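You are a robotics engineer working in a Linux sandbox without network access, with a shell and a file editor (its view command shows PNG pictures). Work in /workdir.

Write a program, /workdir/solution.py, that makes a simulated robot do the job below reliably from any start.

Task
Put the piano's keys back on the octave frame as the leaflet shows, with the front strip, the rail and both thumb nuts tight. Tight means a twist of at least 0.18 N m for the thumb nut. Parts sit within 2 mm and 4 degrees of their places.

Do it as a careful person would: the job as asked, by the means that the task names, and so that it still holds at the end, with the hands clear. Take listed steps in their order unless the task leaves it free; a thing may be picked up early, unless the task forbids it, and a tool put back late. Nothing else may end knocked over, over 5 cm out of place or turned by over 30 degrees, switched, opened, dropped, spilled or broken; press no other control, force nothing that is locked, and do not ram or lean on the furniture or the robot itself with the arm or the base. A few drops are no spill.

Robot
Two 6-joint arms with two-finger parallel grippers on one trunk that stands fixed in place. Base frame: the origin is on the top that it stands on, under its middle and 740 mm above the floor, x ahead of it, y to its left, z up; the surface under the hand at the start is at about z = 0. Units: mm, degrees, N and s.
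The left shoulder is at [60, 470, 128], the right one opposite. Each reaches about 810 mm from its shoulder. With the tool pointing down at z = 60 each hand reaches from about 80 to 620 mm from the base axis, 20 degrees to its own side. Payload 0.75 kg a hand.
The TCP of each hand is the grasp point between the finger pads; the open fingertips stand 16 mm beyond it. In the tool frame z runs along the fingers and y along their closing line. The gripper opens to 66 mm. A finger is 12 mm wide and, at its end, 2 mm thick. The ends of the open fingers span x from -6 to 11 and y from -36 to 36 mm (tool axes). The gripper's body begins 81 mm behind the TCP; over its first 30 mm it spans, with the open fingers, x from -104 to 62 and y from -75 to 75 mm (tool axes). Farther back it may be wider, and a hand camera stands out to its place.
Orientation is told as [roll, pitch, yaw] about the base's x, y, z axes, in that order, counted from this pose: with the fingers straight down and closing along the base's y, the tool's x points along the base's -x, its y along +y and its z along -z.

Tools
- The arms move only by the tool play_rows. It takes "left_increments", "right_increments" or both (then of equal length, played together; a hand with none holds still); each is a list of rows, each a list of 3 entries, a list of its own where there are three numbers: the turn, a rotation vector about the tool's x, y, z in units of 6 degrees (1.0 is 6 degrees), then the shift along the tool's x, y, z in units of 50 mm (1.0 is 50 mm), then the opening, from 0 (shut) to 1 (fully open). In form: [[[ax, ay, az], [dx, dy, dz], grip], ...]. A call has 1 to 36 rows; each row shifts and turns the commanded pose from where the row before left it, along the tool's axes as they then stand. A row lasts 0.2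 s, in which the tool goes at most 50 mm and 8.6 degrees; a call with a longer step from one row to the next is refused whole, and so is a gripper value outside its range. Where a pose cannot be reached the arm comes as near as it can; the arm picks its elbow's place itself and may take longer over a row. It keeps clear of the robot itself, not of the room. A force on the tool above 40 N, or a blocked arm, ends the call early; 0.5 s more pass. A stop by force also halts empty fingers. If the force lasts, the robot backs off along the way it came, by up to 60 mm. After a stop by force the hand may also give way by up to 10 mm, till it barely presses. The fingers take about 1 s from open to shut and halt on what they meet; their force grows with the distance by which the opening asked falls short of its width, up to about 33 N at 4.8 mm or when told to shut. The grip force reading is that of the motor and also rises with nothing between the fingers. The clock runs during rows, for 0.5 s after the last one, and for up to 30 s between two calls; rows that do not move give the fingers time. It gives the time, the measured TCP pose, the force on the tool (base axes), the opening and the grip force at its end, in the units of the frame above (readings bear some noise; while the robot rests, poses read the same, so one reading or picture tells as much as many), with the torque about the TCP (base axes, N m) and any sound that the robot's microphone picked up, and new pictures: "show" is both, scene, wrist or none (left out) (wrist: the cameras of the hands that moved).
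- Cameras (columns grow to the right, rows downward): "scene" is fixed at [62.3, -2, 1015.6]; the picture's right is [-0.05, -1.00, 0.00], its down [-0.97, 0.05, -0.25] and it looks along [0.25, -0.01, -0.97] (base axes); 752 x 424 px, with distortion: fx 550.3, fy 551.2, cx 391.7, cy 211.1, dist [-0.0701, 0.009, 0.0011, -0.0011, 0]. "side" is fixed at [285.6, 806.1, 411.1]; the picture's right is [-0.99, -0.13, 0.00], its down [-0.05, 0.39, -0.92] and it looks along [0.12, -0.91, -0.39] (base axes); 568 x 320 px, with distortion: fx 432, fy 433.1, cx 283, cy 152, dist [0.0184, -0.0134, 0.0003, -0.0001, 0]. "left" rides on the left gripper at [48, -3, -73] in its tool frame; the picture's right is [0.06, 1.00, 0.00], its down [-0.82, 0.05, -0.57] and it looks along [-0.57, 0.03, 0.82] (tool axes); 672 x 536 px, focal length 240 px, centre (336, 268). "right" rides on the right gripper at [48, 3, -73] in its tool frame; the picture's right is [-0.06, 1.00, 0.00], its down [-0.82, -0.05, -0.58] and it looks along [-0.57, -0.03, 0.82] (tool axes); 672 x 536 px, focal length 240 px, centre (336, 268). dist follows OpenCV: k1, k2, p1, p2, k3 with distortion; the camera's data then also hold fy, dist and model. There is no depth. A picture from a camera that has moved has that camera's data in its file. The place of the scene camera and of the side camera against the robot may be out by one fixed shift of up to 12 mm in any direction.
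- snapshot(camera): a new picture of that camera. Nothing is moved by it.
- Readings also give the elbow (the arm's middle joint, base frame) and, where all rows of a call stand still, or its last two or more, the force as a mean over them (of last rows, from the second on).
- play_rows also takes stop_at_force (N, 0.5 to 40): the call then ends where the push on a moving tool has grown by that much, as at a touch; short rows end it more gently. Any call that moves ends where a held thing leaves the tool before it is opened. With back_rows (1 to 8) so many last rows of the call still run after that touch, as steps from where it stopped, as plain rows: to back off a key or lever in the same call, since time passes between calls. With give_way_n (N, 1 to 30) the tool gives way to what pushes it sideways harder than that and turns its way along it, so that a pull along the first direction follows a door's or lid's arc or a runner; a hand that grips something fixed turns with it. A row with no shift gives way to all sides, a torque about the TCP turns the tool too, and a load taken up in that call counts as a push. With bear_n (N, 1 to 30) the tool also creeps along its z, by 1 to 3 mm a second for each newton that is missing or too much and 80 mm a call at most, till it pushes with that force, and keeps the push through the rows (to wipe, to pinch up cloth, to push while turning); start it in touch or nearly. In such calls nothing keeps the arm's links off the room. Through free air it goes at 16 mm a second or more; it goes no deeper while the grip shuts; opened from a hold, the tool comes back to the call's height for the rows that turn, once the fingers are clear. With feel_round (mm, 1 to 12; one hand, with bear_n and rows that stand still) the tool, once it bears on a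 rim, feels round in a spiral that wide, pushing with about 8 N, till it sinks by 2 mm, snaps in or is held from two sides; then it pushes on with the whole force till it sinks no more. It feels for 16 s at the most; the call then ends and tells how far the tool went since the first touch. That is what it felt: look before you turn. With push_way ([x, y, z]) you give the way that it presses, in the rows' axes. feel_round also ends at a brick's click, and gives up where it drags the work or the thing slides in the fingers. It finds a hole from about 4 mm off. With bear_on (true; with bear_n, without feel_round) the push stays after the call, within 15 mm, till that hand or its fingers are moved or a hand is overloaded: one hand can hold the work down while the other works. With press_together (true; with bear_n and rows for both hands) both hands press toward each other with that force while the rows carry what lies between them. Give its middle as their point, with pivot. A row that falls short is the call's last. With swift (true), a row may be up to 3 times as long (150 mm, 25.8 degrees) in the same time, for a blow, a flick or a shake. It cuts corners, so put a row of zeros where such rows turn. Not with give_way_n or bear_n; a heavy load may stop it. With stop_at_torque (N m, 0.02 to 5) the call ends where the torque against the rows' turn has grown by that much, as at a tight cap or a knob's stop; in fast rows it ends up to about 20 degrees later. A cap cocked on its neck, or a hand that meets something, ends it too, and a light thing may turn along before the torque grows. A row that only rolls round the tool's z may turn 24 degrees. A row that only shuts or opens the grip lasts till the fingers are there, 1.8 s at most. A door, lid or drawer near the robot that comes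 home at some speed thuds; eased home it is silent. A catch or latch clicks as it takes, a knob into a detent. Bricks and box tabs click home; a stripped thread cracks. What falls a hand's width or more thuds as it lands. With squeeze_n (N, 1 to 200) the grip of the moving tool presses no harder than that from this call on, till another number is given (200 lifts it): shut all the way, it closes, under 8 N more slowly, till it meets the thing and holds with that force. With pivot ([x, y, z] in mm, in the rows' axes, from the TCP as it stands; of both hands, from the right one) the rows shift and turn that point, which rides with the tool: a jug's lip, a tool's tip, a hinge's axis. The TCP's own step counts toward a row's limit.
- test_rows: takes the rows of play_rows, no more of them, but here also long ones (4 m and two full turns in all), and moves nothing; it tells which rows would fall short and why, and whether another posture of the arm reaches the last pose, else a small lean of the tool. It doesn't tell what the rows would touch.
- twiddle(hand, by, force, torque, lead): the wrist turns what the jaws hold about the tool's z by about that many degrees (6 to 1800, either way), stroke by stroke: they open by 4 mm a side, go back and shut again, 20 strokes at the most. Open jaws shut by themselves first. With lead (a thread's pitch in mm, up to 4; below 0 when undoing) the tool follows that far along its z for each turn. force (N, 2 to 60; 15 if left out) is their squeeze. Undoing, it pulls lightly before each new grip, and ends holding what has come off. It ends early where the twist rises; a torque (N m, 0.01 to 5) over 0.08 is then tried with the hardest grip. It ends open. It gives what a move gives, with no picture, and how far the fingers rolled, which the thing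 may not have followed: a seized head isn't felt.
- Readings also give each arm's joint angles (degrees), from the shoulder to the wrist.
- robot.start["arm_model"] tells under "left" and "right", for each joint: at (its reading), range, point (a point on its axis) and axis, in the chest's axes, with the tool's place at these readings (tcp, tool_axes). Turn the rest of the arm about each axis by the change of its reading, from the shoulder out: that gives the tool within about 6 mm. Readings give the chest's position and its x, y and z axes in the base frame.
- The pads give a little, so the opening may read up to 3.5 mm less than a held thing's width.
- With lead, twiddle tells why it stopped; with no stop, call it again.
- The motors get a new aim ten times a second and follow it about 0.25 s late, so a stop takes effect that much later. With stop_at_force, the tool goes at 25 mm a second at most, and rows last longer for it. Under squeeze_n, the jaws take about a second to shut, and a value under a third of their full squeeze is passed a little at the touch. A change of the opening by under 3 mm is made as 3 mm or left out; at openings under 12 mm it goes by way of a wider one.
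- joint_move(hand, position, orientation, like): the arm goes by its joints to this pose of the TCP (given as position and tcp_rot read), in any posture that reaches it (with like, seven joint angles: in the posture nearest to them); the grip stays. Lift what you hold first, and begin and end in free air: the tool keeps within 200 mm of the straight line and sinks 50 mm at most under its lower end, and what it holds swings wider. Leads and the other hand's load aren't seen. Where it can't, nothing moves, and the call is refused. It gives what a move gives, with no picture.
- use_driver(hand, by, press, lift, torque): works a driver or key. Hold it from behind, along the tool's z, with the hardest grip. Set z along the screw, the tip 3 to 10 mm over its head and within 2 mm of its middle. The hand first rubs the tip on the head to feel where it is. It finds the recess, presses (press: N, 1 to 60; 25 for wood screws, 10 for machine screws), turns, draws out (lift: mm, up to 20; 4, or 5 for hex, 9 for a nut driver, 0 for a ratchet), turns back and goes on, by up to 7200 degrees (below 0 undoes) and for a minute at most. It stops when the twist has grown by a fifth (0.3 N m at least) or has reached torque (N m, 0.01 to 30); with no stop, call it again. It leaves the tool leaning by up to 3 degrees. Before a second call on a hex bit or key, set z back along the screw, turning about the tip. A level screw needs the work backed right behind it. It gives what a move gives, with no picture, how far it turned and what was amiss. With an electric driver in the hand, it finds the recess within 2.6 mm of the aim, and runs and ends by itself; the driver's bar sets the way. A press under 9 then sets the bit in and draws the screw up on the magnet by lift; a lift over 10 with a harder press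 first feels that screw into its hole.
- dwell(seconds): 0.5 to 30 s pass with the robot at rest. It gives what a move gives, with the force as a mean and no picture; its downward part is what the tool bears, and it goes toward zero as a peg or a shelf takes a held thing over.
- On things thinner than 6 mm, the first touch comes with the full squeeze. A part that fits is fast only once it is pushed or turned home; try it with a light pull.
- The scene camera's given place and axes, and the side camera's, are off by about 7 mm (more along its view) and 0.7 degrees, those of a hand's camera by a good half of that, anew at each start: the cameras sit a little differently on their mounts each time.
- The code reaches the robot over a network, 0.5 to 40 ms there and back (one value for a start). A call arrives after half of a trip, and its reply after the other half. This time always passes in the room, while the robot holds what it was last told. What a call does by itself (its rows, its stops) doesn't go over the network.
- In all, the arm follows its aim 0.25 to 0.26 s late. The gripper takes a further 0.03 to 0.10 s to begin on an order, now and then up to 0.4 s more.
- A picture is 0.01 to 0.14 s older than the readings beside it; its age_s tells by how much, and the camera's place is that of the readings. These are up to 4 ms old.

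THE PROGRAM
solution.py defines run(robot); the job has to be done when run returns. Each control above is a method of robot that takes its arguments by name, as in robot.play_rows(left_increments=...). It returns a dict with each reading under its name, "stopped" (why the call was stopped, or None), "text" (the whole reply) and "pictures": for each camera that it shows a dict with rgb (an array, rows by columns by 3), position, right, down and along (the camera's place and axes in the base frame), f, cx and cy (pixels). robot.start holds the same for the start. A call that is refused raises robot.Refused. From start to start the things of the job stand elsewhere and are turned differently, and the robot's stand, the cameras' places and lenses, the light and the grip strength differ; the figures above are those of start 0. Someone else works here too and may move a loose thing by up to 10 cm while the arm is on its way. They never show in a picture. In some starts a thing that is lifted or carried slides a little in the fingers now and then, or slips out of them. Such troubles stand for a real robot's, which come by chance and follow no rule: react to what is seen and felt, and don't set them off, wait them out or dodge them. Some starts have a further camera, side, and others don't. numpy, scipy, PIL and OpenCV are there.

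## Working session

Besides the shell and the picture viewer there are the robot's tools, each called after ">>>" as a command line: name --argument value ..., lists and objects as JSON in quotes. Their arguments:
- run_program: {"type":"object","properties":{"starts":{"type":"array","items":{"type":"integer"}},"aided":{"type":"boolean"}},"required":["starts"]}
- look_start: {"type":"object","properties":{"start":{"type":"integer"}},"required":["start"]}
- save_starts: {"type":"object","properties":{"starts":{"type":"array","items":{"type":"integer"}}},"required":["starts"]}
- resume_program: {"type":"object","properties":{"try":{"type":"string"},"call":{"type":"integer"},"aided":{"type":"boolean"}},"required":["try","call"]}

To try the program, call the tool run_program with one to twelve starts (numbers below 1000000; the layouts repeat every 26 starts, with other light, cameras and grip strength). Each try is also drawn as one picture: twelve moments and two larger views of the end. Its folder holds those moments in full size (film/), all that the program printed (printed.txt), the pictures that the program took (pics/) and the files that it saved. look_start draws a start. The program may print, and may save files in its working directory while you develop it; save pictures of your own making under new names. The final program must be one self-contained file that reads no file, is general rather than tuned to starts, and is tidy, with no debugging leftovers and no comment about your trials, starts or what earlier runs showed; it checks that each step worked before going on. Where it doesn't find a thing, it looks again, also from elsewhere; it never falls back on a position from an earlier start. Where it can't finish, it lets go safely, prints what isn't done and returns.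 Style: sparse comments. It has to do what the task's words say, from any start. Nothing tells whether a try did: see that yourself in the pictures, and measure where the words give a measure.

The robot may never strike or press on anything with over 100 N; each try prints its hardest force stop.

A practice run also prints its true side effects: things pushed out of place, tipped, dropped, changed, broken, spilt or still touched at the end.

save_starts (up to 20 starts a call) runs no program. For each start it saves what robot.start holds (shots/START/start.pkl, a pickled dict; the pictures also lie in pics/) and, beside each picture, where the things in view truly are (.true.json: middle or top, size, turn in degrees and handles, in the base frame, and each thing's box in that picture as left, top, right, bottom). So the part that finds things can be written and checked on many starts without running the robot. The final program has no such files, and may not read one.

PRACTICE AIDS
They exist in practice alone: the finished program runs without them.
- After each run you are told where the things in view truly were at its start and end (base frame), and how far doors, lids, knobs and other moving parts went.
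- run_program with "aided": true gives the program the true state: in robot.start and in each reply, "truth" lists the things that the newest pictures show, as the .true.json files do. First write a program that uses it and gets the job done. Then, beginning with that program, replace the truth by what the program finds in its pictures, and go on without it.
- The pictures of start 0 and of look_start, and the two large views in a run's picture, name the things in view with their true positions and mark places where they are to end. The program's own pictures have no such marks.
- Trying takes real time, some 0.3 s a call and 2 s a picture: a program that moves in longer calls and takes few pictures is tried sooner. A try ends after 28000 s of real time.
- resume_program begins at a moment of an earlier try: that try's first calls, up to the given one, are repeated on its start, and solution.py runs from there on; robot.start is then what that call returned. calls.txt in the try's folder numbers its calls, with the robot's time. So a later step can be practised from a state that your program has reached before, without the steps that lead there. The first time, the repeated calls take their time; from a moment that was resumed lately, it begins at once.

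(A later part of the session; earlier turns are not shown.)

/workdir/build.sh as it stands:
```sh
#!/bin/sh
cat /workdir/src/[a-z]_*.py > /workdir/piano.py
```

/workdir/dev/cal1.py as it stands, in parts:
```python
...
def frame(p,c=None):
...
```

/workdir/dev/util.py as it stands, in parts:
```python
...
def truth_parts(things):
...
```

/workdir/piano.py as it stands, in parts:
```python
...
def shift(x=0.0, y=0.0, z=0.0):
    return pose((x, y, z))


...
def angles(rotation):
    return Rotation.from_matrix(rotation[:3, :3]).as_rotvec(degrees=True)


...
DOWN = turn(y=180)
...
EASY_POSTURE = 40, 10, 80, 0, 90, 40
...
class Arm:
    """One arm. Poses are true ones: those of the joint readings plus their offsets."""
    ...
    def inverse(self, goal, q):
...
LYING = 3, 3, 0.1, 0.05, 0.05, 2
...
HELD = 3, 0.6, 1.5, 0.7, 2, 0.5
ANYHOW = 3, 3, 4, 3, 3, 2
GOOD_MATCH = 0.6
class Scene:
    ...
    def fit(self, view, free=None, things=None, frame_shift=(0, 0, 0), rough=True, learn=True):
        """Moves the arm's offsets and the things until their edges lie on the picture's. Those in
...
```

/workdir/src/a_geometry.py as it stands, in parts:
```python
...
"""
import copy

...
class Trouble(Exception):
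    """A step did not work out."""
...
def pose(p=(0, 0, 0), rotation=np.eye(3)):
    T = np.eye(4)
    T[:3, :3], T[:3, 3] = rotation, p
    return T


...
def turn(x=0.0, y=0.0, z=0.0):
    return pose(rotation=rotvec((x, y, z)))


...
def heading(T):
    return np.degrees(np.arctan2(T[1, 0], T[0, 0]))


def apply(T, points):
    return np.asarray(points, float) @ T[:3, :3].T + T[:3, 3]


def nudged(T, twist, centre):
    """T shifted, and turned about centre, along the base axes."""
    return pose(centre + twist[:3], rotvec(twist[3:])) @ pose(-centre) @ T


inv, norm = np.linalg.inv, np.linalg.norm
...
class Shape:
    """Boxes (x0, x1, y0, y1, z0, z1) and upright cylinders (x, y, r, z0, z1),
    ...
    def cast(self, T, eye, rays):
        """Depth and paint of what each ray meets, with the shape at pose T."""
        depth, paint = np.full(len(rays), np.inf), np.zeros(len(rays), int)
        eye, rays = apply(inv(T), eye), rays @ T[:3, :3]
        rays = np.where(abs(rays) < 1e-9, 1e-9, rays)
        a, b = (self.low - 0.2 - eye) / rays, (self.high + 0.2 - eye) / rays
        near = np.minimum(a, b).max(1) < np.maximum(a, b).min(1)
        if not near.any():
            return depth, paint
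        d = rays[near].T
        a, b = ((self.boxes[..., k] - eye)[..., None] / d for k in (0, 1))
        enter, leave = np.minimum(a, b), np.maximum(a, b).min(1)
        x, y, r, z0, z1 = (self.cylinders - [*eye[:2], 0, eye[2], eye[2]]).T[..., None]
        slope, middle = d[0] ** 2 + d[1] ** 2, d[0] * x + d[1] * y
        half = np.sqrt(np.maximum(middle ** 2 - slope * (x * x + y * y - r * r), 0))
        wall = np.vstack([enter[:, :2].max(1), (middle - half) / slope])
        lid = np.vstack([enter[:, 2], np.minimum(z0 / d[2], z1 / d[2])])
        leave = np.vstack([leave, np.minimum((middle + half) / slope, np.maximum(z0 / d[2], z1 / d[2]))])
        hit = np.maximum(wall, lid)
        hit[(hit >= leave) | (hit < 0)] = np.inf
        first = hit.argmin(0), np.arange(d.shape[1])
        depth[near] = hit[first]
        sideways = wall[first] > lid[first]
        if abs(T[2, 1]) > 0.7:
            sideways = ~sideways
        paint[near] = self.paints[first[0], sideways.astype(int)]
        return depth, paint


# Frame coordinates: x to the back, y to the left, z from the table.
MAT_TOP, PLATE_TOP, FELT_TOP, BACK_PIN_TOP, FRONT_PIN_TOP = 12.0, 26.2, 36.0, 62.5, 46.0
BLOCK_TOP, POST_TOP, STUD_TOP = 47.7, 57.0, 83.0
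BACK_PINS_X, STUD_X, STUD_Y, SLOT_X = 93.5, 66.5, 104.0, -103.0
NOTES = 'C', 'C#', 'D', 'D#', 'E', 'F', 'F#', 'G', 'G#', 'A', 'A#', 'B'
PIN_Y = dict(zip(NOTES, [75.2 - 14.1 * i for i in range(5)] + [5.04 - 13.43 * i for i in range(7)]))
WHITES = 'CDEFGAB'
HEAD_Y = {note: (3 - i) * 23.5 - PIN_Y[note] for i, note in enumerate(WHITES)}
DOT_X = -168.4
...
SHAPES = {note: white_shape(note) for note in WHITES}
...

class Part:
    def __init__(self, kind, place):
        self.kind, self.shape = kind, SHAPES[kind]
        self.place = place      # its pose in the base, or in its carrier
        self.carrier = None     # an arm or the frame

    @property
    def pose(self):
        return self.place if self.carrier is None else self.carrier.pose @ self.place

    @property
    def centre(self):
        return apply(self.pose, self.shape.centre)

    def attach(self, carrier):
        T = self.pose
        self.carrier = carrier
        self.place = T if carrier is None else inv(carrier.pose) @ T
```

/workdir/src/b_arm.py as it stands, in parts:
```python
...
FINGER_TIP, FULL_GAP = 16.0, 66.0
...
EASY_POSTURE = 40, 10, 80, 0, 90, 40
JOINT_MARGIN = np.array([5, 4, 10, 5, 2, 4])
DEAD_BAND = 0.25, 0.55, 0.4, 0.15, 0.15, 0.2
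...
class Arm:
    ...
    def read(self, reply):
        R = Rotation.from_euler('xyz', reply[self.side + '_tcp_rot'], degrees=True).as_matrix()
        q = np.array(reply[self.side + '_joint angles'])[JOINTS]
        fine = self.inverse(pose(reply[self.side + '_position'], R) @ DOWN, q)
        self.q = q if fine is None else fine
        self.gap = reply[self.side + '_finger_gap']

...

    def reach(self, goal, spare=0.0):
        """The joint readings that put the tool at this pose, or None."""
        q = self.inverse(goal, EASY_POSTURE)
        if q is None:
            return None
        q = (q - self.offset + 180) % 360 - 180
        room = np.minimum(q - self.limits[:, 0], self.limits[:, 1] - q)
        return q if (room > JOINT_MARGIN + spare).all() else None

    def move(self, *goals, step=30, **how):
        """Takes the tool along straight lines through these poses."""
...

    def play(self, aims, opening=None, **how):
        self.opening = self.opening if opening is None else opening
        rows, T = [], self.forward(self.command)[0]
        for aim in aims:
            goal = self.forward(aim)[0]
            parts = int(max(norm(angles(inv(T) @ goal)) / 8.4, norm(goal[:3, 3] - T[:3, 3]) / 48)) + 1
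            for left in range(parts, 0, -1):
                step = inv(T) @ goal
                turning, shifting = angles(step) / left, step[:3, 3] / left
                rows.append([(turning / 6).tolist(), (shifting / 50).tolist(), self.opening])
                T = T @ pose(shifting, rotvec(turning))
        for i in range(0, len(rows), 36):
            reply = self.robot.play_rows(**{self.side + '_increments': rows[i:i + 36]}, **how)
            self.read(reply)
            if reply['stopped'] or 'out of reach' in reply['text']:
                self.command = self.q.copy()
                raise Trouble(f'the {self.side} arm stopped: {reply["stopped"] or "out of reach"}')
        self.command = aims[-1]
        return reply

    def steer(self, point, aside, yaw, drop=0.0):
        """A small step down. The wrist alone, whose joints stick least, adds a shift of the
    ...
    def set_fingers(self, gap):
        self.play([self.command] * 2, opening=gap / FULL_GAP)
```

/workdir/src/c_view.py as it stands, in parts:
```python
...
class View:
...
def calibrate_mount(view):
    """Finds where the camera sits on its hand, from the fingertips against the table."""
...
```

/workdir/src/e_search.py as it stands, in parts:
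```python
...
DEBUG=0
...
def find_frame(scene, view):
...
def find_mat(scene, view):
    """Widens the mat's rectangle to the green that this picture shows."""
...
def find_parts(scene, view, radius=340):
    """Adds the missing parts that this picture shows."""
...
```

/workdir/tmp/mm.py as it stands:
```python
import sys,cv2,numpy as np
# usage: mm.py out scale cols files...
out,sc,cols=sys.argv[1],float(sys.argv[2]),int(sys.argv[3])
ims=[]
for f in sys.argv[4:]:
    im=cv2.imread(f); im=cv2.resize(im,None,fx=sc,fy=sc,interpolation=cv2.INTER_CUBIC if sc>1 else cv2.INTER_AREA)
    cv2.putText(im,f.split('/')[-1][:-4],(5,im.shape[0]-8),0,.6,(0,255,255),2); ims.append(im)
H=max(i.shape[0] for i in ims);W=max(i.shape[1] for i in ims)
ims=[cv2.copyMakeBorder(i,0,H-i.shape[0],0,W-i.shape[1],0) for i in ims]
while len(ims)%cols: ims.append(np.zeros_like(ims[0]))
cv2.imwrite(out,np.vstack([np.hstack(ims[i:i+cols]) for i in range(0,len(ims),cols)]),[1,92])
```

```bash
cd /workdir && python tmp/mm.py tmp/m.jpg 0.6 4 $(ls runs/006_start0/pics/0[0-9][0-9]_right.png runs/006_start0/pics/0[0-9][0-9]_left.png | sed -n 3,22p)
```

```text
(no output)
```

View /workdir/tmp/m.jpg

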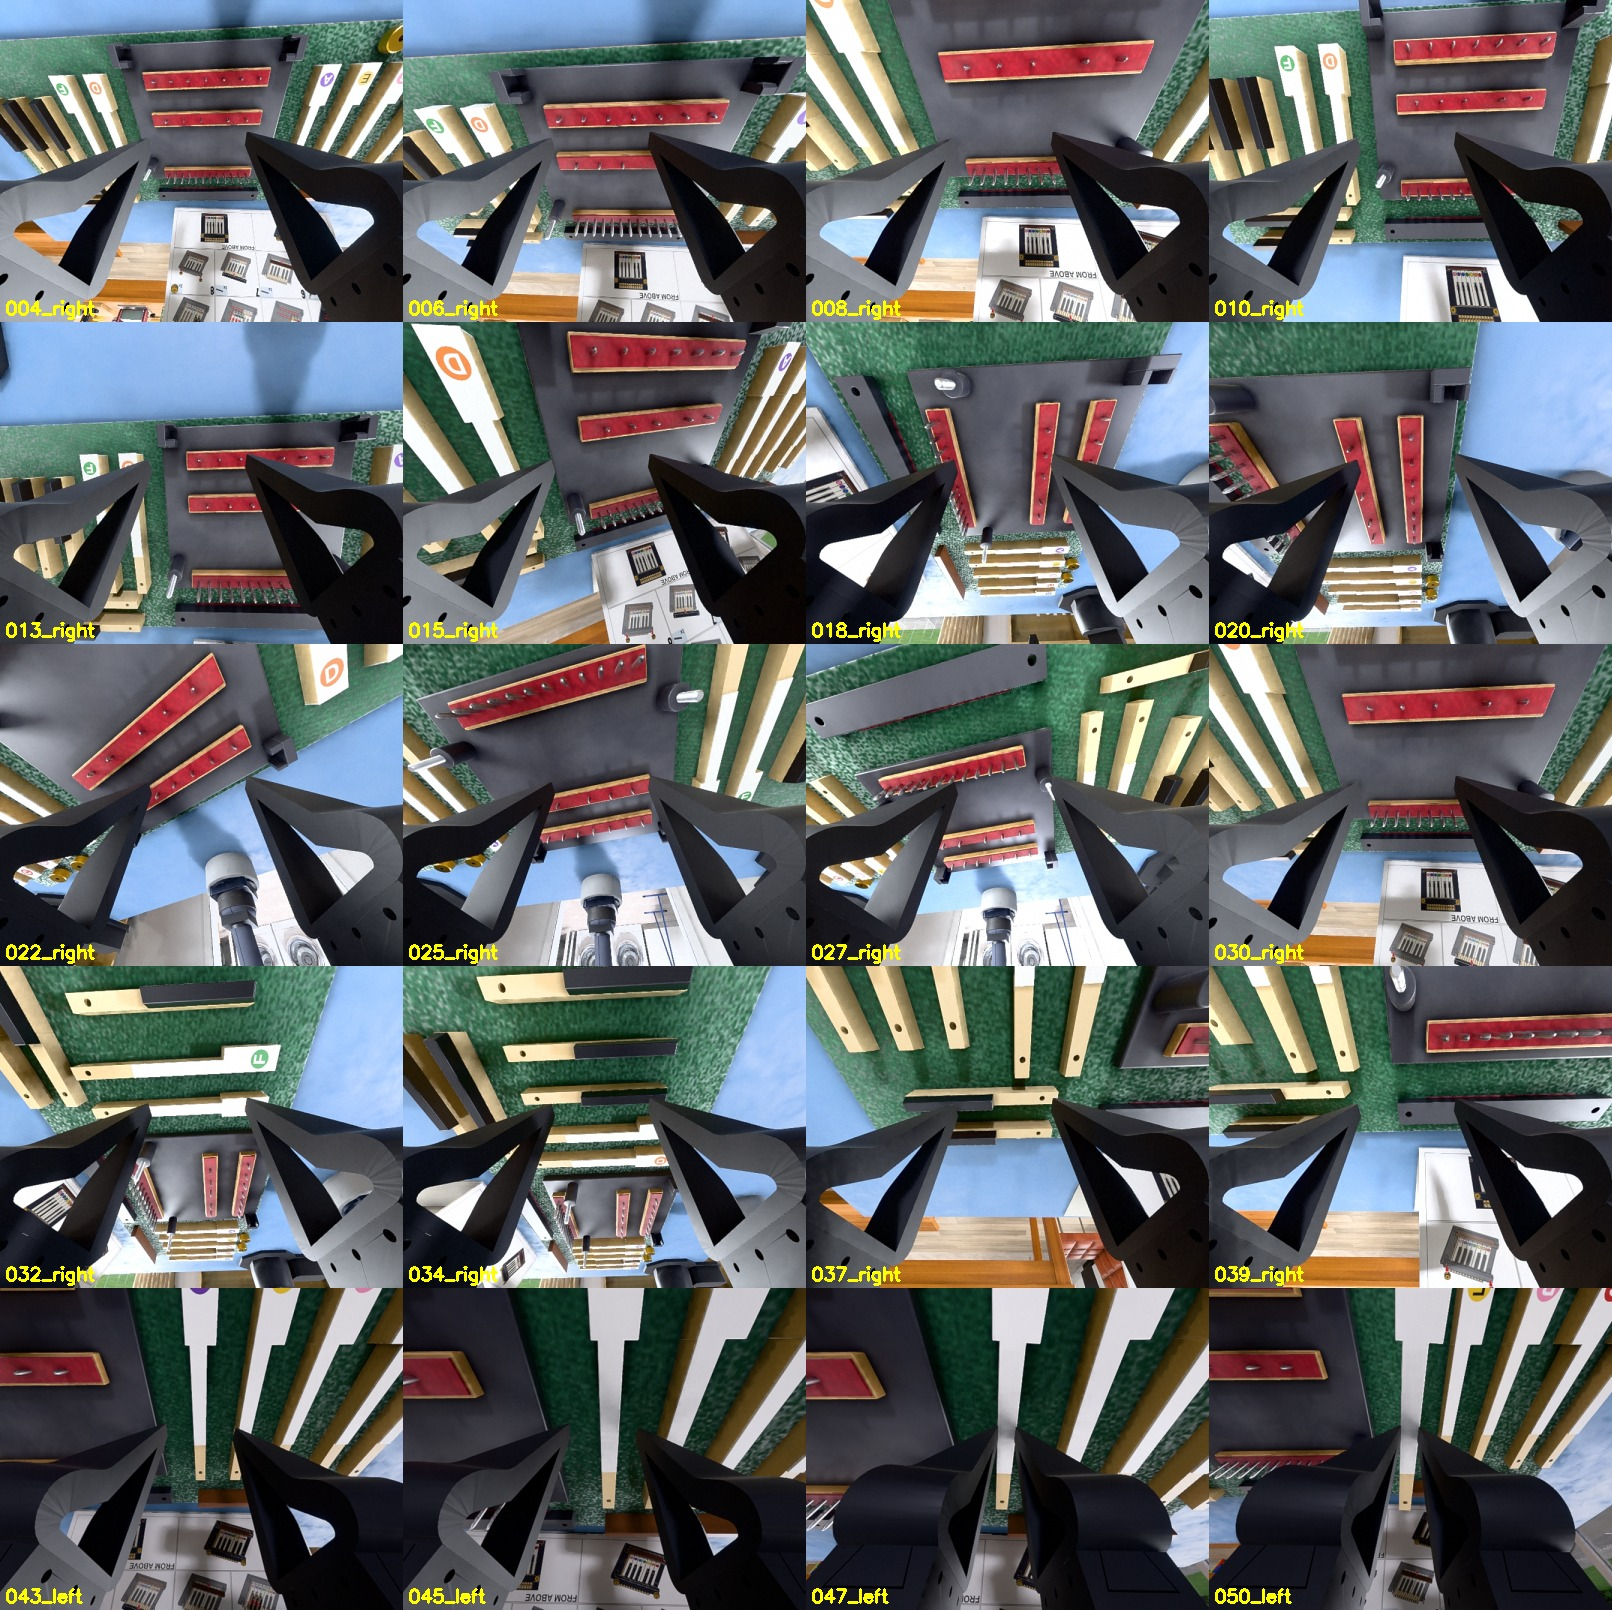

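```bash
cd /workdir && cat runs/011_start1/solution.py; python - <<'EOF'
import pickle,sys,types
sys.path.insert(0,'/workdir')
from piano import *
np.set_printoptions(precision=1,suppress=True,linewidth=200)
st,out=pickle.load(open('runs/011_start1/log.pkl','rb'))
print(st.keys()); print(out[1]['text'])
for s in('left','right'):
    a=Arm(types.SimpleNamespace(start=st),s);print(a.limits.T)
    for y in(100,0,-30,-45,-55): print(y,a.inverse(shift(305,y*a.sign,124)@DOWN,EASY_POSTURE))
EOF
cat runs/014_start0/calls.txt | head -5; ls runs/011_start1/pics; du -sh runs; df -h /workdir | tail -1
```

```text
import sys; sys.path.insert(0,'/workdir')
from ex import *
def run(robot):
    out=[];S=('left','right');cur={s:(np.array(robot.start[s+'_position']),rpy(robot.start[s+'_tcp_rot'])) for s in S}
    def both(p,r,g=1,n=10):
        kw={}
        for s,m in zip(S,(1,-1)):
            p0,R=cur[s];p1=np.array(p)*[1,m,1];R1=rpy(np.array(r)*[m,1,m]);rv=Rot.from_matrix(R.T@R1).as_rotvec();rows=[]
            for i in range(n): rows.append([list(np.degrees(rv/n)/6),list(R.T@(p1-p0)/n/50),g]);R=R@Rot.from_rotvec(rv/n).as_matrix()
            kw[s+'_increments']=rows+[[[0,0,0],[0,0,0],g]];cur[s]=(p1,R1)
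        o=robot.play_rows(show='wrist',**kw);out.append(o);print(o['t'],o['stopped'],extra(o))
    both([70,230,150],[0,25,0])
    both([70,230,150],[0,25,0],g=.2,n=4)
    both([200,240,250],[0,0,0],n=7)
    both([300,130,300],[0,0,0],n=6)
    both([350,260,290],[0,-12,0],n=6)
    pickle.dump((robot.start,out),open('log.pkl','wb'))
dict_keys(['stopped', 'text', 't', 'left_position', 'left_tcp_rot', 'left_force', 'left_torque', 'left_finger_gap', 'left_gripper_force', 'left_joint angles', 'left_elbow', 'right_position', 'right_tcp_rot', 'right_force', 'right_torque', 'right_finger_gap', 'right_gripper_force', 'right_joint angles', 'right_elbow', 'chest position', 'chest axes', 'truth', 'pictures', 'arm_model'])
t: 4.9
left_position: [73.7, 231.1, 149.3]
left_tcp_rot: [-0.2, 24.0, -0.3]
left_force: [2.4, -3.6, 0.3]
left_mean force: [2.51, -3.54, 0.76]
left_torque: [0.03, 0.0, -0.09]
left_finger_gap: 13.6
left_gripper_force: 0.0
left_joint angles: [68.3, -16.0, 0.0, 125.7, 22.6, 80.4, 62.2]
left_elbow: [51.0, 493.8, 433.0]
right_position: [72.7, -227.2, 149.4]
right_tcp_rot: [0.2, 24.5, 0.1]
right_force: [1.7, 4.1, 1.9]
right_mean force: [1.97, 4.06, 0.76]
right_torque: [-0.06, -0.06, 0.0]
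right_finger_gap: 13.0
right_gripper_force: 0.1
right_joint angles: [68.4, -15.3, 0.0, 125.2, 23.1, 80.3, 62.4]
right_elbow: [52.0, -490.0, 433.0]
left joints allow a turn about the tool's z of: [230.0, -110.0]
right joints allow a turn about the tool's z of: [110.0, -230.0]
chest position: [0.0, -0.1, 128.3]
chest axes: [[1.0, 0.0, 0.0], [0.0, 1.0, 0.0], [0.0, 0.0, 1.0]]
[[-175. -104.    2. -175. -105. -175.]
 [ 175.   70.  178.  175.  126.  175.]]
100 [56.5 18.6 84.9  0.  76.5 56.4]
0 [62.5 37.5 53.7  0.  88.8 62.4]
-30 [63.9 46.4 37.5  0.  96.1 63.9]
-45 [ 64.5  54.1  22.9   0.  103.1  64.5]
-55 None
[[-175. -104.    2. -175. -105. -175.]
 [ 175.   70.  178.  175.  126.  175.]]
100 [56.5 18.6 84.8  0.  76.6 56.4]
0 [62.5 37.6 53.5  0.  88.9 62.4]
-30 [63.9 46.5 37.3  0.  96.2 63.8]
-45 [ 64.6  54.3  22.4   0.  103.3  64.5]
-55 None
1 3.0 s play_rows
2 4.3 s play_rows
3 6.9 s play_rows
4 8.0 s play_rows
5 8.7 s play_rows
000_left.json
000_left.png
000_right.json
000_right.png
000_scene.json
000_scene.png
000_side.json
000_side.png
001_left.json
001_left.png
001_right.json
001_right.png
002_left.json
002_left.png
002_right.json
002_right.png
003_left.json
003_left.png
003_right.json
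003_right.png
005_left.json
005_left.png
005_right.json
005_right.png
006_left.json
006_left.png
006_right.json
006_right.png
423M	runs
/dev/vda        252G  2.0G   80G   3% /
```

View /workdir/start0/pics/000_side.png

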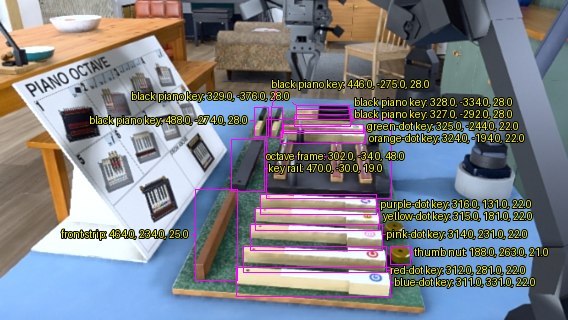

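```bash
cd /workdir && python - <<'EOF'
import re
s=open('src/a_geometry.py').read()
s=s.replace('''        paint[near] = self.paints[first[0], sideways.astype(int)]
        return depth, paint
''','''        paint[near] = self.paints[first[0], sideways.astype(int)]
        return depth, paint

    def distance(self, points):
        """From the nearest of these points."""
        p = points[:, None]
        x, y, r, z0, z1 = self.cylinders.T
        to_boxes = np.maximum(self.boxes[..., 0] - p, p - self.boxes[..., 1])
        to_cylinders = np.dstack([np.hypot(p[..., 0] - x, p[..., 1] - y) - r,
                                  np.maximum(z0 - p[..., 2], p[..., 2] - z1)])
        return min(norm(d.clip(0), axis=2).min(initial=np.inf) for d in (to_boxes, to_cylinders))
''')
s=s.replace('''

class Part:''','''PINS = Shape([(x - 2, x + 2, -78, 78, FELT_TOP, top, 'steel', 'steel')
              for x, top in ((-71.4, FRONT_PIN_TOP), (-16.4, FRONT_PIN_TOP), (BACK_PINS_X, BACK_PIN_TOP))])


class Part:''')
open('src/a_geometry.py','w').write(s)
s=open('src/b_arm.py').read()
s=s.replace("JOINT_MARGIN = np.array([5, 4, 10, 5, 2, 4])","JOINT_MARGIN = np.array([4, 3, 8, 4, 3, 3])")
s=s.replace("def reach(self, goal, spare=0.0):","def reach(self, goal, margins=1):").replace("(room > JOINT_MARGIN + spare)","(room > JOINT_MARGIN * margins)")
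s=s.replace('''    def play(self, aims, opening=None, **how):
        self.opening = self.opening if opening is None else opening
''','''    def play(self, aims, gap=None, **how):
        self.opening = self.opening if gap is None else gap / FULL_GAP
''').replace("opening=gap / FULL_GAP)","gap=gap)")
open('src/b_arm.py','w').write(s)
s=open('src/e_search.py').read()
s=s.replace("DEBUG=0\n","");s=re.sub(r"\n *if DEBUG:.*","",s)
open('src/e_search.py','w').write(s)
EOF
cat > src/f_plan.py <<'EOF'
# ---------------------------------------------------------------- grips and plans

CARRY = 100.0       # how high a carried part's underside, or an empty hand's tips, travel
TIP = np.array([5, 0, FINGER_TIP])
FINGER_BODY = np.array([(x, y, FINGER_TIP - h) for h in (0, 3, 6, 9, 13, 18, 26, 36)
                        for x in np.linspace(-0.4 * h, 10 + 0.17 * h, 4)
                        for y in np.linspace(0, 2 + 0.45 * h, 3)])

# Where a part is held: its width there, the place along it, and how deep the fingertips reach.
HOLDS = {**{note: (13, -95, 12) for note in WHITES}, 'F': (13, -95, 7), 'black': (10.6, -80, 9),
         'strip': (11.6, 0, 9), 'rail': (28, 0, 9), 'nut': (28, 0, 11)}


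def seats():
    """Name, kind and seat of each part, in the leaflet's order."""
    keys = [(f'key {note}', 'black' if '#' in note else note, shift(BACK_PINS_X, PIN_Y[note], FELT_TOP))
            for note in sorted(NOTES, key=len)]
    return keys + [('front strip', 'strip', shift(SLOT_X, 0, PLATE_TOP) @ turn(z=90)),
                   ('rail', 'rail', shift(STUD_X, 0, POST_TOP - 2) @ turn(z=90)),
                   ('left thumb nut', 'nut', shift(STUD_X, STUD_Y, POST_TOP + 12)),
                   ('right thumb nut', 'nut', shift(STUD_X, -STUD_Y, POST_TOP + 12))]


def alike(kind, T):
    """The poses at which a part looks as it does at T."""
    turns = {'strip': (0, 180), 'rail': (0, 180), 'nut': (0, 45, -45, 90, -90, 135, -135, 180)}
    return [T @ turn(z=angle) for angle in turns.get(kind, [0])]


def grips(kind, final):
    """Tool poses in the part's axes, best first. For its seat a key is held with the camera over its front."""
    _, middle, depth = HOLDS[kind]
    if kind in ('strip', 'rail'):
        choices = itertools.product(range(-60, 61, 15), [0], range(-30, 21, 10))
    elif kind == 'nut':
        choices = [(0, 0, 0)]
    else:
        choices = itertools.product([0, -12, 12] + [-24, 24, 40] * (not final), [0] + [180] * (not final), [0])
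    return [shift(middle + along, 0, SHAPES[kind].high[2] - depth) @ turn(z=flip) @ turn(y=lean) @ DOWN @ pose(-TIP)
            for along, flip, lean in sorted(choices, key=lambda c: (c[0] / 30) ** 2 + (c[2] / 15) ** 2 + c[2] / 99)]


def finger_room(scene, tool, gap, part):
    """How far the fingers stay from everything but this part."""
    points = apply(tool, np.vstack([(FINGER_BODY + [0, gap / 2, 0]) * [1, s, 1] for s in (-1, 1)]))
    solids = [(p.shape, p.pose) for p in (scene.frame, *scene.parts) if p is not part]
    return min(shape.distance(apply(inv(T), points)) for shape, T in solids + [(PINS, scene.frame.pose)])


def opening_for(scene, tool, part):
    """The opening that keeps the fingers clearest of the part and of its neighbours, and that clearance."""
    width = HOLDS[part.kind][0]
    room, gap = max((min(finger_room(scene, tool, width + 2 * spare, part), spare), width + 2 * spare)
                    for spare in (2, 3, 4, 6, 8))
    return gap, room


def reaches(arm, place, grip):
    """Whether the arm can work at this place, and lift the part from it."""
    return all(arm.reach(shift(z=z) @ place @ grip, 3) is not None for z in (max(CARRY - place[2, 3], 40), 0))


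def carries(scene, part, source, goals, final):
    """Arm, grip, source and goal with which one hand takes the part from the source to one of the goals."""
    arms = sorted(scene.arms, key=lambda arm: -arm.sign * (goals[0] @ shift(*part.shape.centre))[1, 3])
    for least in (4, 1):
        for grip, arm in itertools.product(grips(part.kind, final), arms):
            goal = next((T for T in goals if reaches(arm, T, grip)), None)
            for start in alike(part.kind, source) if goal is not None else []:
                if reaches(arm, start, grip) and opening_for(scene, start @ grip, part)[1] >= least:
                    return arm, grip, start, goal
    return None


def table_spots(scene, part):
    """Places on the table along the mat's front edge, where both arms reach."""
    mat, half = scene.mat
    across = apply(inv(mat), [0, 0, 0])[1] + mat[0, 3] * mat[1, 0] / mat[0, 0] * 0
    spots = []
    for aside in (0, -30, 30):
        for angle in [0] if part.kind == 'nut' else [90, -90]:
            middle = apply(mat, [-half[0] - (36 if part.kind == 'nut' else 28), across + aside, 0])
            spots.append(shift(*middle[:2]) @ turn(z=heading(mat) + angle) @ shift(-HOLDS[part.kind][1]))
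    return spots


def plan(scene, part, seat):
    """Arm, grip and where the part goes next: its seat, or a spot from which the other arm takes it."""
    goals = alike(part.kind, scene.frame.pose @ seat)
    found = carries(scene, part, part.pose, goals, True)
    final = found is not None
    for spot in [] if final else table_spots(scene, part):
        if carries(scene, part, spot, goals, True):
            found = carries(scene, part, part.pose, [spot], False)
            if found:
                break
    if not found:
        raise Trouble('no arm can take it to its place')
    arm, grip, part.place, goal = found
    return arm, grip, goal, final


EOF
cat > src/g_job.py <<'EOF'
# ---------------------------------------------------------------- the job

# Where the left hand looks from: x, y, z and pitch. The right hand's places mirror these.
LOOKOUTS = (300, 130, 300, 0), (350, 260, 290, -12), (200, 240, 250, 0), (230, 60, 230, 0), (380, 380, 230, -10)
FINGER_LOOKOUTS = (70, 230, 150, 25), (40, 200, 120, 30), (60, 150, 110, 25)
PARKED = 220, 330, 200, 0
MOVED = 8, 8, 0.1, 0.05, 0.05, 4


def gates(kind):
    """Where a part meets something on its way down: x on the part, height over its seat, leeway in x and y."""
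    pin, slot = BACK_PIN_TOP - FELT_TOP, SHAPES['C'].high[2]
    if kind == 'black':
        return np.array([(0, pin, 0.8, 0.7), (-130, slot, 9, 0.6), (-110, FRONT_PIN_TOP - FELT_TOP, 9, 0.8)])
    if kind in WHITES:
        return np.array([(0, pin, 0.8, 0.7), (-180, slot, 9, 0.8), (-165, FRONT_PIN_TOP - FELT_TOP, 9, 0.8)])
    if kind == 'strip':
        return np.array([(x, BLOCK_TOP - PLATE_TOP, 0.7, 0.8) for x in (-103, 103)])
    if kind == 'rail':
        return np.array([(x, STUD_TOP - POST_TOP, 0.5, 0.5) for x in (-STUD_Y, STUD_Y)])
    return np.array([(0, STUD_TOP - POST_TOP - 12, 0.6, 0.6)])


class Job:
    def __init__(self, robot):
        self.robot = robot
        self.arms = [Arm(robot, side) for side in ('left', 'right')]
        self.scene = Scene(self.arms)
        self.frame = self.scene.frame
        self.busy = None

    # ---- moving

    def load(self, arm):
        return next((p for p in self.scene.parts if p.carrier is arm), None)

    def travel(self, arm, goal, **how):
        """Up, across and down. Near the trunk the hand does not turn."""
        if self.busy not in (None, arm):
            other, self.busy = self.busy, None
            self.go(other, PARKED)
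        self.busy = arm
        load = self.load(arm)
        points = apply(load.place, load.shape.points) if load else TIP[None]
        ends = []
        for T in (arm.pose, goal):
            T = shift(z=max(CARRY - apply(T, points)[:, 2].min(), 0)) @ T
            ends.append([T] + [shift(x=200 - T[0, 3]) @ T] * bool(norm(T[:2, 3]) < 190))
        way = ends[0] + ends[1][::-1] + [goal]
        arm.move(*[T for T, before in zip(way, [arm.pose] + way) if T is goal or norm(T - before) > 0.1], **how)

    def go(self, arm, lookout, **how):
        x, y, z, pitch = lookout
        self.travel(arm, shift(x, arm.sign * y, z) @ turn(y=pitch) @ DOWN, **how)

    # ---- looking

    def view(self, arm):
        return View(arm, self.robot.snapshot(camera=arm.side)['pictures'][arm.side])

    def calibrate(self, arm):
        for lookout in FINGER_LOOKOUTS:
            self.go(arm, lookout, gap=FULL_GAP)
            if calibrate_mount(self.view(arm)):
                return
        raise Trouble(f'the {arm.side} camera does not show the fingers')

    def survey(self, arm, lookout):
        self.go(arm, lookout, gap=FULL_GAP)
        view = self.view(arm)
        if self.scene.fit(view).get(self.frame, 0) > 0.5 or find_frame(self.scene, view):
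            find_mat(self.scene, view)
            find_parts(self.scene, view)

    def prepare(self):
        self.busy = self.arms[1]
        for arm in self.arms:
            self.calibrate(arm)
            for lookout in LOOKOUTS[:2]:
                self.survey(arm, lookout)

    def locate(self, kind, seat):
        """The loose part of this kind that lies nearest to the seat."""
        goal = apply(self.frame.pose @ seat, SHAPES[kind].centre)
        for lookout, arm in itertools.product(LOOKOUTS[2:] + LOOKOUTS[:2], self.arms):
            loose = [p for p in self.scene.parts if p.kind == kind and p.carrier is None]
            if loose:
                return min(loose, key=lambda p: norm(p.centre - goal))
            self.survey(arm, lookout)
        raise Trouble('it is nowhere to be seen')

    def sight(self, arm, part, spreads):
        """Measures a loose part from close by."""
        view = self.view(arm)
        if self.scene.fit(view, {part: spreads}).get(part, 0) < GOOD_MATCH:
            self.scene.parts.remove(part)
            find_parts(self.scene, view, 170)
            raise Trouble('it is not where it was')

    def watch(self, arm, part, rough=False):
        """Measures the held part against the frame."""
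        view = self.view(arm)
        match = self.scene.fit(view, {part: HELD} if rough else None, rough=rough)
        if min(match.get(part, 0), match.get(self.frame, 0) + 0.1) < GOOD_MATCH:
            match = self.scene.fit(view, {part: np.multiply(HELD, 3)})
        if match.get(part, 0) < GOOD_MATCH:
            raise Trouble('the held part is not as expected')
        if match.get(self.frame, 0) < 0.5:
            raise Trouble('the frame is not where it was')

    # ---- handling

    def pick(self, arm, part, grip):
        width, _, depth = HOLDS[part.kind]
        self.travel(arm, shift(z=55) @ part.pose @ grip, gap=width + 16)
        self.sight(arm, part, MOVED)
        for _ in range(3):
            gap, room = opening_for(self.scene, part.pose @ grip, part)
            arm.move(shift(z=depth + 14) @ part.pose @ grip, step=12, gap=gap)
            self.sight(arm, part, LYING)
            arm.move(part.pose @ grip, step=8)
            self.sight(arm, part, LYING)
            off = apply(inv(part.pose @ grip) @ arm.pose, TIP) - TIP
            if (abs(off) < [2.5 if part.kind == 'nut' else 5, 3, 2]).all():
                break
        else:
            raise Trouble('the fingers do not get round it')
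        arm.set_fingers(0)
        if not width - 4 < arm.gap < width + 2:
            raise Trouble('the fingers missed it')
        part.attach(arm)
        # The pads square the part up.
        across = part.place[:3, 1] * np.sign(part.place[1, 1])
        part.place = nudged(part.place, np.r_[0, 0, 0, np.degrees(np.cross(across, [0, 1, 0]))], TIP)
        part.place[1, 3] = 0

    def let_go(self, arm, part, carrier, place):
        arm.set_fingers(HOLDS[part.kind][0] + 7)
        part.carrier, part.place = carrier, place
        arm.move(shift(z=45) @ arm.pose, step=10)

    def put_down(self, arm, part, spot):
        self.travel(arm, shift(z=30) @ spot @ inv(part.place))
        self.watch(arm, part, True)
        arm.move(shift(z=8) @ spot @ inv(part.place), step=8)
        self.watch(arm, part)
        arm.move(shift(z=-0.5) @ spot @ inv(part.place), step=4, touching=True)
        self.let_go(arm, part, None, shift(*(part.pose - spot)[:2, 3]) @ spot)

    def lower(self, arm, part, seat, bias):
        """Steers the part down through its gates. Returns whether it got through."""
        marks, levels, leeway = np.split(gates(part.kind), [1, 2], axis=1)
        marks, levels = marks * [1, 0, 0], levels[:, 0]

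        def tool_at(height):
            return shift(z=height) @ self.frame.pose @ seat @ inv(part.place)

        self.travel(arm, tool_at(levels.max() + 24))
        self.watch(arm, part, True)
        arm.move(tool_at(levels.max() + 9), step=5)
        gap = HOLDS[part.kind][0] + 7
        floor = next(h for h in range(99) if finger_room(self.scene, tool_at(h), gap, part) > 0.4)
        if part.kind == 'nut':
            floor = levels[0] - 1
        pressed, expected = 0, None
        for _ in range(30):
            self.watch(arm, part)
            goal = self.frame.pose @ seat
            off = apply(inv(goal) @ part.pose, marks) - marks
            heights, off = off[:, 2], off[:, :2] - bias
            ahead = heights > levels - 2.5
            if expected is not None:
                pressed = max(0, pressed + (heights - expected).max() - 0.3)
            self.note(part, heights, off, pressed, floor)
            if not ahead.any() or heights.mean() < floor + 0.7:
                arm.steer(part.centre, (0, 0), 0, max(heights.mean() - floor, 0))
                return True
            if pressed > 3:
                return False
            astray = (heights > levels - 1) & (abs(off) > leeway).any(1)
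            drop = min(4 + max((heights - levels)[ahead].min() - 2, 0), heights.mean() - floor,
                       (heights - levels - 2)[astray].min(initial=99))
            drop = drop * (drop > 0.7)
            off = off * np.where(ahead, 0.7, 0.2)[:, None]
            span = marks[-1, 0] - marks[0, 0]
            yaw = np.degrees((off[0, 1] - off[-1, 1]) / span) if span else 0
            arm.steer(apply(part.pose, marks[0]), -goal[:3, :2] @ off[0], yaw, drop)
            expected = heights - drop
        return False

    def note(self, *a):
        pass

    def insert(self, arm, part, seat):
        for bias in (0, 0), (0, 0), (0.8, 0), (-0.8, 0), (0, 0.7), (0, -0.7):
            if self.lower(arm, part, seat, bias):
                return
        raise Trouble('it does not go down')

    def tighten(self, arm, part):
        for _ in range(8):
            reply = self.robot.twiddle(hand=arm.side, by=1800, force=15, torque=0.3, lead=1.0)
            arm.read(reply)
            print(reply['text'])
            if reply['stopped']:
                break
        arm.command = arm.q.copy()

    def check(self, arm, part, seat):
        match = self.scene.fit(self.view(arm), {part: ANYHOW}).get(part, 0)
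        ends = gates(part.kind)[:, :1] * [1, 0, 0]
        off = apply(inv(seat) @ part.place, ends) - ends
        self.note(part, 'check', round(match, 2), off)
        if match < GOOD_MATCH or abs(off).max() > 1.8:
            raise Trouble('it is not in its seat')
        part.place = seat

    def install(self, kind, seat):
        for _ in range(8):
            part = self.locate(kind, seat)
            try:
                arm, grip, goal, final = plan(self.scene, part, seat)
                self.pick(arm, part, grip)
            except Trouble as trouble:
                print('pick:', trouble)
                continue
            if not final:
                self.put_down(arm, part, goal)
                continue
            seat = min(alike(kind, seat), key=lambda T: norm(self.frame.pose @ T - goal))
            self.insert(arm, part, seat)
            if kind == 'nut':
                self.tighten(arm, part)
            self.let_go(arm, part, self.frame, seat)
            return self.check(arm, part, seat)
        raise Trouble('too many tries')


def run(robot):
    job = Job(robot)
    job.prepare()
    for name, kind, seat in seats():
        job.install(kind, seat)
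    job.go(job.busy, PARKED)
EOF
sed -i 's/^import copy$/import copy\nimport itertools/' src/a_geometry.py
sed -i 's/    across = apply(inv(mat), \[0, 0, 0\])\[1\].*/    across = apply(inv(mat), [mat[0, 3] - half[0], 0, 0])[1]/' src/f_plan.py
./build.sh
cat > dev/t7.py <<'EOF'
from util import *
# offline planner test on true layouts
st=pickle.load(open('shots/0/start.pkl','rb'))
for sid in map(int,sys.argv[1:]):
    arms=[Arm(types.SimpleNamespace(start=st),s) for s in('left','right')];sc=Scene(arms)
    th=truth_parts(json.load(open(f'shots/{sid}/pics/000_scene.true.json'))['things']);F=th[0].pose
    sc.frame.place=F;sc.parts=th[1:]
    for y in(300,235):
        if not any(p.kind=='nut' and abs((inv(F)@p.pose)[1,3]-y)<25 for p in sc.parts): sc.parts.append(Part('nut',F@shift(-107,y,12)))
    sc.mat=F@shift(38),np.array([165,388]);t=time.time();o=[]
    for name,kind,seat in seats():
        goal=apply(F@seat,SHAPES[kind].centre);p=min([p for p in sc.parts if p.kind==kind and p.carrier is None],key=lambda p:norm(p.centre-goal));s=name.split()[-1]+':'
        for k in range(3):
            try: arm,g,goal,final=plan(sc,p,seat)
            except Trouble as e: s+='FAIL';break
            tip=apply(g,TIP);s+=arm.side[0]+('r' if g[1,1]<0 else '')+(f'({tip[0]:.0f},{np.degrees(np.arcsin(g[0,2])):.0f})' if kind in('rail','strip') or abs(tip[0]-HOLDS[kind][1])>1 else '')
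            p.place=goal
            if final: p.attach(sc.frame);break
            s+='>'
        o.append(s)
    print(sid,F[:2,3],' '.join(o),round(time.time()-t))
EOF
python dev/t7.py 0 3 10 13 16 21
```

```text
0 [302. -34.] C:l D:r E:l F:r G:lr>r A:lr>r B:lr>r C#:r D#:r F#:r G#:r A#:r strip:l(0,0) rail:r(-15,10) nut:l nut:l>r 1
3 [311.  25.] C:l D:rr>l E:l F:r G:l A:l B:lr>r C#:rr>l D#:rr>l F#:r G#:r A#:r strip:l(0,0) rail:l(30,-10) nut:l nut:l>r 1
10 [294.  91.] C:l D:rr>l E:l F:rr>l G:l A:l B:l C#:rr>l D#:rr>l F#:rr>l G#:rr>l A#:r strip:l(0,0) rail:l(0,0) nut:l nut:l 1
13 [266.  24.] C:l D:rr>l E:l F:r G:l A:l B:l C#:rr>l D#:rr>l F#:r G#:r A#:r strip:l(0,0) rail:l(0,-10) nut:l nut:l>r 1
16 [279.  58.] C:l D:rr>l E:l F:rr>l G:l A:l B:l C#:rr>l D#:rr>l F#:rr>l G#:r A#:r strip:l(0,0) rail:l(-15,0) nut:l nut:l>r 1
21 [310. -21.] C:l D:r E:l F:r G:l(-107,0) A:lr>r B:lr>r C#:rr>l D#:r F#:r G#:r A#:r strip:l(0,0) rail:r(30,-10) nut:l nut:l>r 1
```

```bash
cd /workdir && cat > dev/wrap.py <<'EOF'
"""dev wrapper: logs everything to log.txt, dumps the scene before/after each fit, prints little"""
import sys,pickle,time,traceback,builtins,re;sys.path.insert(0,'/workdir')
import piano
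from piano import *
np.set_printoptions(precision=1,suppress=True,linewidth=220,floatmode='fixed')
class Log:
    f=None;calls=0;t=0;fits=None;brief=''
def log(*a):
    print(f'[{Log.calls}]',*a,file=Log.f,flush=True)
class Proxy:
    def __init__(s,r): s._r=r;s.start=r.start;s.Refused=r.Refused
    def __getattr__(s,n):
        def f(**k):
            Log.calls+=1;o=getattr(s._r,n)(**k);Log.t=o.get('t',Log.t)
            if n=='play_rows':
                side='left' if 'left_increments' in k else 'right'
                extra=[l for l in o['text'].split('\n') if not re.match(r't:|left|right|chest',l)]
                if o['stopped'] or extra: log('  !!',o['stopped'],extra)
                Log.force=np.array(o[side+'_force'])
            elif n!='snapshot': log(n,k,o['stopped'],[l for l in o['text'].split('\n') if not re.match(r'left_|right_|chest',l)],o.get(k.get('hand','')+'_position'),o.get(k.get('hand','')+'_force'))
            return o
        return f
def state(sc,extra=()):
    ps=list(sc.parts)+[p for p in extra if p not in sc.parts and p is not sc.frame]
    car=lambda p: None if p.carrier is None else 'frame' if p.carrier is sc.frame else p.carrier.side
    return dict(frame=sc.frame.place.copy(),mat=sc.mat,doubt=sc.doubt.copy(),n=len(sc.parts),parts=[(p.kind,p.place.copy(),car(p)) for p in ps],
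        arms=[{k:copy.copy(v) for k,v in vars(a).items() if k!='robot'} for a in sc.arms]),ps
def install_hooks():
    fit0=Scene.fit
    def fit(sc,view,free=None,things=None,**k):
        s,ps=state(sc,things or ());t=time.time();m=fit0(sc,view,free,things,**k)
        if k.get('learn',True):
            idx=lambda p: -1 if p is sc.frame else ps.index(p)
            pickle.dump(dict(call=Log.calls,side=view.arm.side,before=s,after=state(sc,things or ())[0],free={idx(p):v for p,v in (free or {}).items()},things=things and [idx(p) for p in things],k=k,match={idx(p):v for p,v in m.items()}),Log.fits);Log.fits.flush()
            main=[p for p in ps if p.carrier is view.arm or p in (free or {})]
            Log.last=f"fr {m.get(sc.frame,0):.2f} "+' '.join(f'{p.kind} {m.get(p,0):.2f}'+(f' hand {apply(inv(p.place),TIP)} {angles(p.place@DOWN)}' if p.carrier is view.arm else '') for p in main)
            if not any(p.carrier is view.arm for p in main) or free: log(' fit',view.arm.side[0],Log.last,view.arm.pose[:3,3],'off',view.arm.offset,'F',sc.frame.pose[:2,3],round(heading(sc.frame.pose),1),f'{time.time()-t:.1f}s')
        return m
    Scene.fit=fit
    def note(job,part,*a): log('  ',part.kind,*[str(np.round(x,2) if isinstance(x,float) else x).replace('\n','') for x in a],'|',Log.last,'fz',Log.force[2])
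    Job.note=note
    def trace(name,tag):
        f0=getattr(Job,name)
        def f(job,*a,**k):
            log(name,*[getattr(x,'side',None) or getattr(x,'kind',None) or (x if isinstance(x,(str,tuple)) else '') for x in a],f't={Log.t:.0f}');Log.brief+=tag
            try: return f0(job,*a,**k)
            except Trouble as e:
                if not getattr(e,'seen',0): e.seen=1;log('TROUBLE in',name,e);Log.brief+=f'<{Log.calls}:{e}>'
                raise
        setattr(Job,name,f)
    for n,t in dict(survey='s',pick='p',put_down='d',lower='L',tighten='T',check='c',press='P',recover='R',install=' ').items():
        if hasattr(Job,n): trace(n,t)
    i0=Job.install
    def install(job,*a,**k):
        pickle.dump((Log.calls,state(job.scene)[0],job.busy and job.busy.side),open(f'state_{Log.calls}.pkl','wb'))
        Log.brief+='|'+str(a[0]);return i0(job,*a,**k)
    Job.install=install
def restore(sc,s):
    for a,d in zip(sc.arms,s['arms']): vars(a).update(copy.deepcopy(d))
    sc.frame.place,sc.mat,sc.doubt=s['frame'].copy(),s['mat'],s['doubt'].copy();ps=[]
    for k,T,c in s['parts']:
        p=Part(k,T.copy());p.carrier={None:None,'frame':sc.frame,'left':sc.arms[0],'right':sc.arms[1]}[c];ps.append(p)
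    sc.parts=ps[:s['n']];return ps
def main(robot,body=None):
    Log.f=open('log.txt','w');Log.fits=open('fits.pkl','wb');install_hooks();t=time.time()
    pickle.dump({k:v for k,v in robot.start.items()},open('start.pkl','wb'))
    piano.print=lambda *a: log('PRINT',*a)
    try: (body or piano.run)(Proxy(robot))
    except Exception: log(traceback.format_exc());print(traceback.format_exc()[-400:])
    print(Log.brief,f'calls {Log.calls} t {Log.t:.0f} real {time.time()-t:.0f}')
EOF
cat > solution.py <<'EOF'
import sys;sys.path.insert(0,'/workdir/dev')
from wrap import *
def body(robot):
    job=Job(robot);job.prepare()
    for name,kind,seat in seats()[:4]: job.install(kind,seat)
    job.go(job.busy,PARKED)
def run(robot): main(robot,body)
EOF
```

```text
(no output)
```

>>> run_program --starts '[0,1]'

```text
start 0: the program ran to its end; ended at 80 s after 44 calls; force stops 0; side effects: none; picture: runs/015_start0/film.png
truly, at the start (base frame, mm): octave frame middle [302.0, -34.0, 48.0], turned -89.0 degrees; red-dot key middle [312.0, 281.0, 22.0], turned -89.0 degrees; black piano key middle [327.0, -292.0, 28.0], turned -89.0 degrees; orange-dot key middle [324.0, -194.0, 22.0], turned -89.0 degrees; black piano key middle [328.0, -334.0, 28.0], turned -89.0 degrees; yellow-dot key middle [315.0, 181.0, 22.0], turned -89.0 degrees; green-dot key middle [325.0, -244.0, 22.0], turned -89.0 degrees; black piano key middle [329.0, -376.0, 28.0], turned -89.0 degrees; blue-dot key middle [311.0, 331.0, 22.0], turned -89.0 degrees; black piano key middle [446.0, -275.0, 28.0], turned 1.0 degrees; purple-dot key middle [316.0, 131.0, 22.0], turned -89.0 degrees; black piano key middle [488.0, -274.0, 28.0], turned 1.0 degrees; pink-dot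 key middle [314.0, 231.0, 22.0], turned -89.0 degrees; front strip middle [464.0, 234.0, 25.0], turned -89.0 degrees; key rail middle [470.0, -30.0, 19.0], turned -89.0 degrees; thumb nut middle [188.0, 263.0, 21.0], turned -89.0 degrees
truly, at the end (base frame, mm): octave frame middle [302.0, -34.0, 48.0], turned -89.0 degrees; red-dot key middle [312.0, 281.0, 22.0], turned -89.0 degrees; black piano key middle [327.0, -292.0, 28.0], turned -89.0 degrees; orange-dot key middle [324.0, -194.0, 22.0], turned -89.0 degrees; black piano key middle [328.0, -334.0, 28.0], turned -89.0 degrees; yellow-dot key middle [315.0, 181.0, 22.0], turned -89.0 degrees; green-dot key middle [325.0, -244.0, 22.0], turned -89.0 degrees; black piano key middle [329.0, -376.0, 28.0], turned -89.0 degrees; blue-dot key middle [311.0, 331.0, 22.0], turned -89.0 degrees; black piano key middle [446.0, -275.0, 28.0], turned 1.0 degrees; purple-dot key middle [316.0, 131.0, 22.0], turned -89.0 degrees; black piano key middle [488.0, -274.0, 28.0], turned 1.0 degrees; pink-dot key middle [314.0, 231.0, 22.0], turned -89.0 degrees; front strip middle [464.0, 234.0, 25.0], turned -89.0 degrees; key rail middle [470.0, -30.0, 19.0], turned -89.0 degrees; thumb nut middle [188.0, 263.0, 21.0], turned -89.0 degrees
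return i0(job,*a,**k)
                                    ~~^^^^^^^^^^^^
  File "/workdir/dev/wrap.py", line 46, in f
    try: return f0(job,*a,**k)
                ~~^^^^^^^^^^^^
  File "/workdir/piano.py", line 1133, in install
    part = self.locate(kind, seat)
  File "/workdir/piano.py", line 1003, in locate
    raise Trouble('it is nowhere to be seen')
piano.Trouble: it is nowhere to be seen

ssss|C ssssssssss<44:it is nowhere to be seen> calls 44 t 80 real 126

start 1: the program ran to its end; ended at 121 s after 120 calls; force stops 0; side effects: key d is still touched; picture: runs/015_start1/film.png
truly, at the start (base frame, mm): octave frame middle [302.0, -30.0, 48.0], turned -93.0 degrees; red-dot key middle [338.0, 284.0, 22.0], turned -93.0 degrees; black piano key middle [307.0, -288.0, 28.0], turned -93.0 degrees; orange-dot key middle [311.0, -190.0, 22.0], turned -93.0 degrees; black piano key middle [304.0, -330.0, 28.0], turned -93.0 degrees; yellow-dot key middle [332.0, 184.0, 22.0], turned -93.0 degrees; green-dot key middle [309.0, -240.0, 22.0], turned -93.0 degrees; black piano key middle [302.0, -372.0, 28.0], turned -93.0 degrees; blue-dot key middle [341.0, 334.0, 22.0], turned -93.0 degrees; black piano key middle [426.0, -281.0, 28.0], turned -3.0 degrees; purple-dot key middle [330.0, 134.0, 22.0], turned -93.0 degrees; black piano key middle [468.0, -283.0, 28.0], turned -3.0 degrees; pink-dot key middle [335.0, 234.0, 22.0], turned -93.0 degrees; front strip middle [485.0, 226.0, 25.0], turned -93.0 degrees; key rail middle [470.0, -39.0, 19.0], turned -93.0 degrees; thumb nut middle [212.0, 276.0, 21.0], turned -93.0 degrees
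truly, at the end (base frame, mm): octave frame middle [302.0, -30.0, 48.0], turned -93.0 degrees; red-dot key middle [315.0, 41.0, 46.0], turned -93.0 degrees; black piano key middle [307.0, -288.0, 28.0], turned -93.0 degrees; orange-dot key middle [314.0, 18.0, 74.0], turned -93.0 degrees; black piano key middle [304.0, -330.0, 28.0], turned -93.0 degrees; yellow-dot key middle [332.0, 184.0, 22.0], turned -93.0 degrees; green-dot key middle [309.0, -240.0, 22.0], turned -93.0 degrees; black piano key middle [302.0, -372.0, 28.0], turned -93.0 degrees; blue-dot key middle [341.0, 334.0, 22.0], turned -93.0 degrees; black piano key middle [426.0, -281.0, 28.0], turned -3.0 degrees; purple-dot key middle [330.0, 134.0, 22.0], turned -93.0 degrees; black piano key middle [468.0, -283.0, 28.0], turned -3.0 degrees; pink-dot key middle [335.0, 234.0, 22.0], turned -93.0 degrees; front strip middle [485.0, 226.0, 25.0], turned -93.0 degrees; key rail middle [470.0, -39.0, 19.0], turned -93.0 degrees; thumb nut middle [212.0, 276.0, 21.0], turned -93.0 degrees

                                    ~~^^^^^^^^^^^^
  File "/workdir/dev/wrap.py", line 46, in f
    try: return f0(job,*a,**k)
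                ~~^^^^^^^^^^^^
  File "/workdir/piano.py", line 1144, in install
    self.insert(arm, part, seat)
    ~~~~~~~~~~~^^^^^^^^^^^^^^^^^
  File "/workdir/piano.py", line 1111, in insert
    raise Trouble('it does not go down')
piano.Trouble: it does not go down

ssss|C spLc|D pLLLLLL<120:it does not go down> calls 120 t 121 real 299
```

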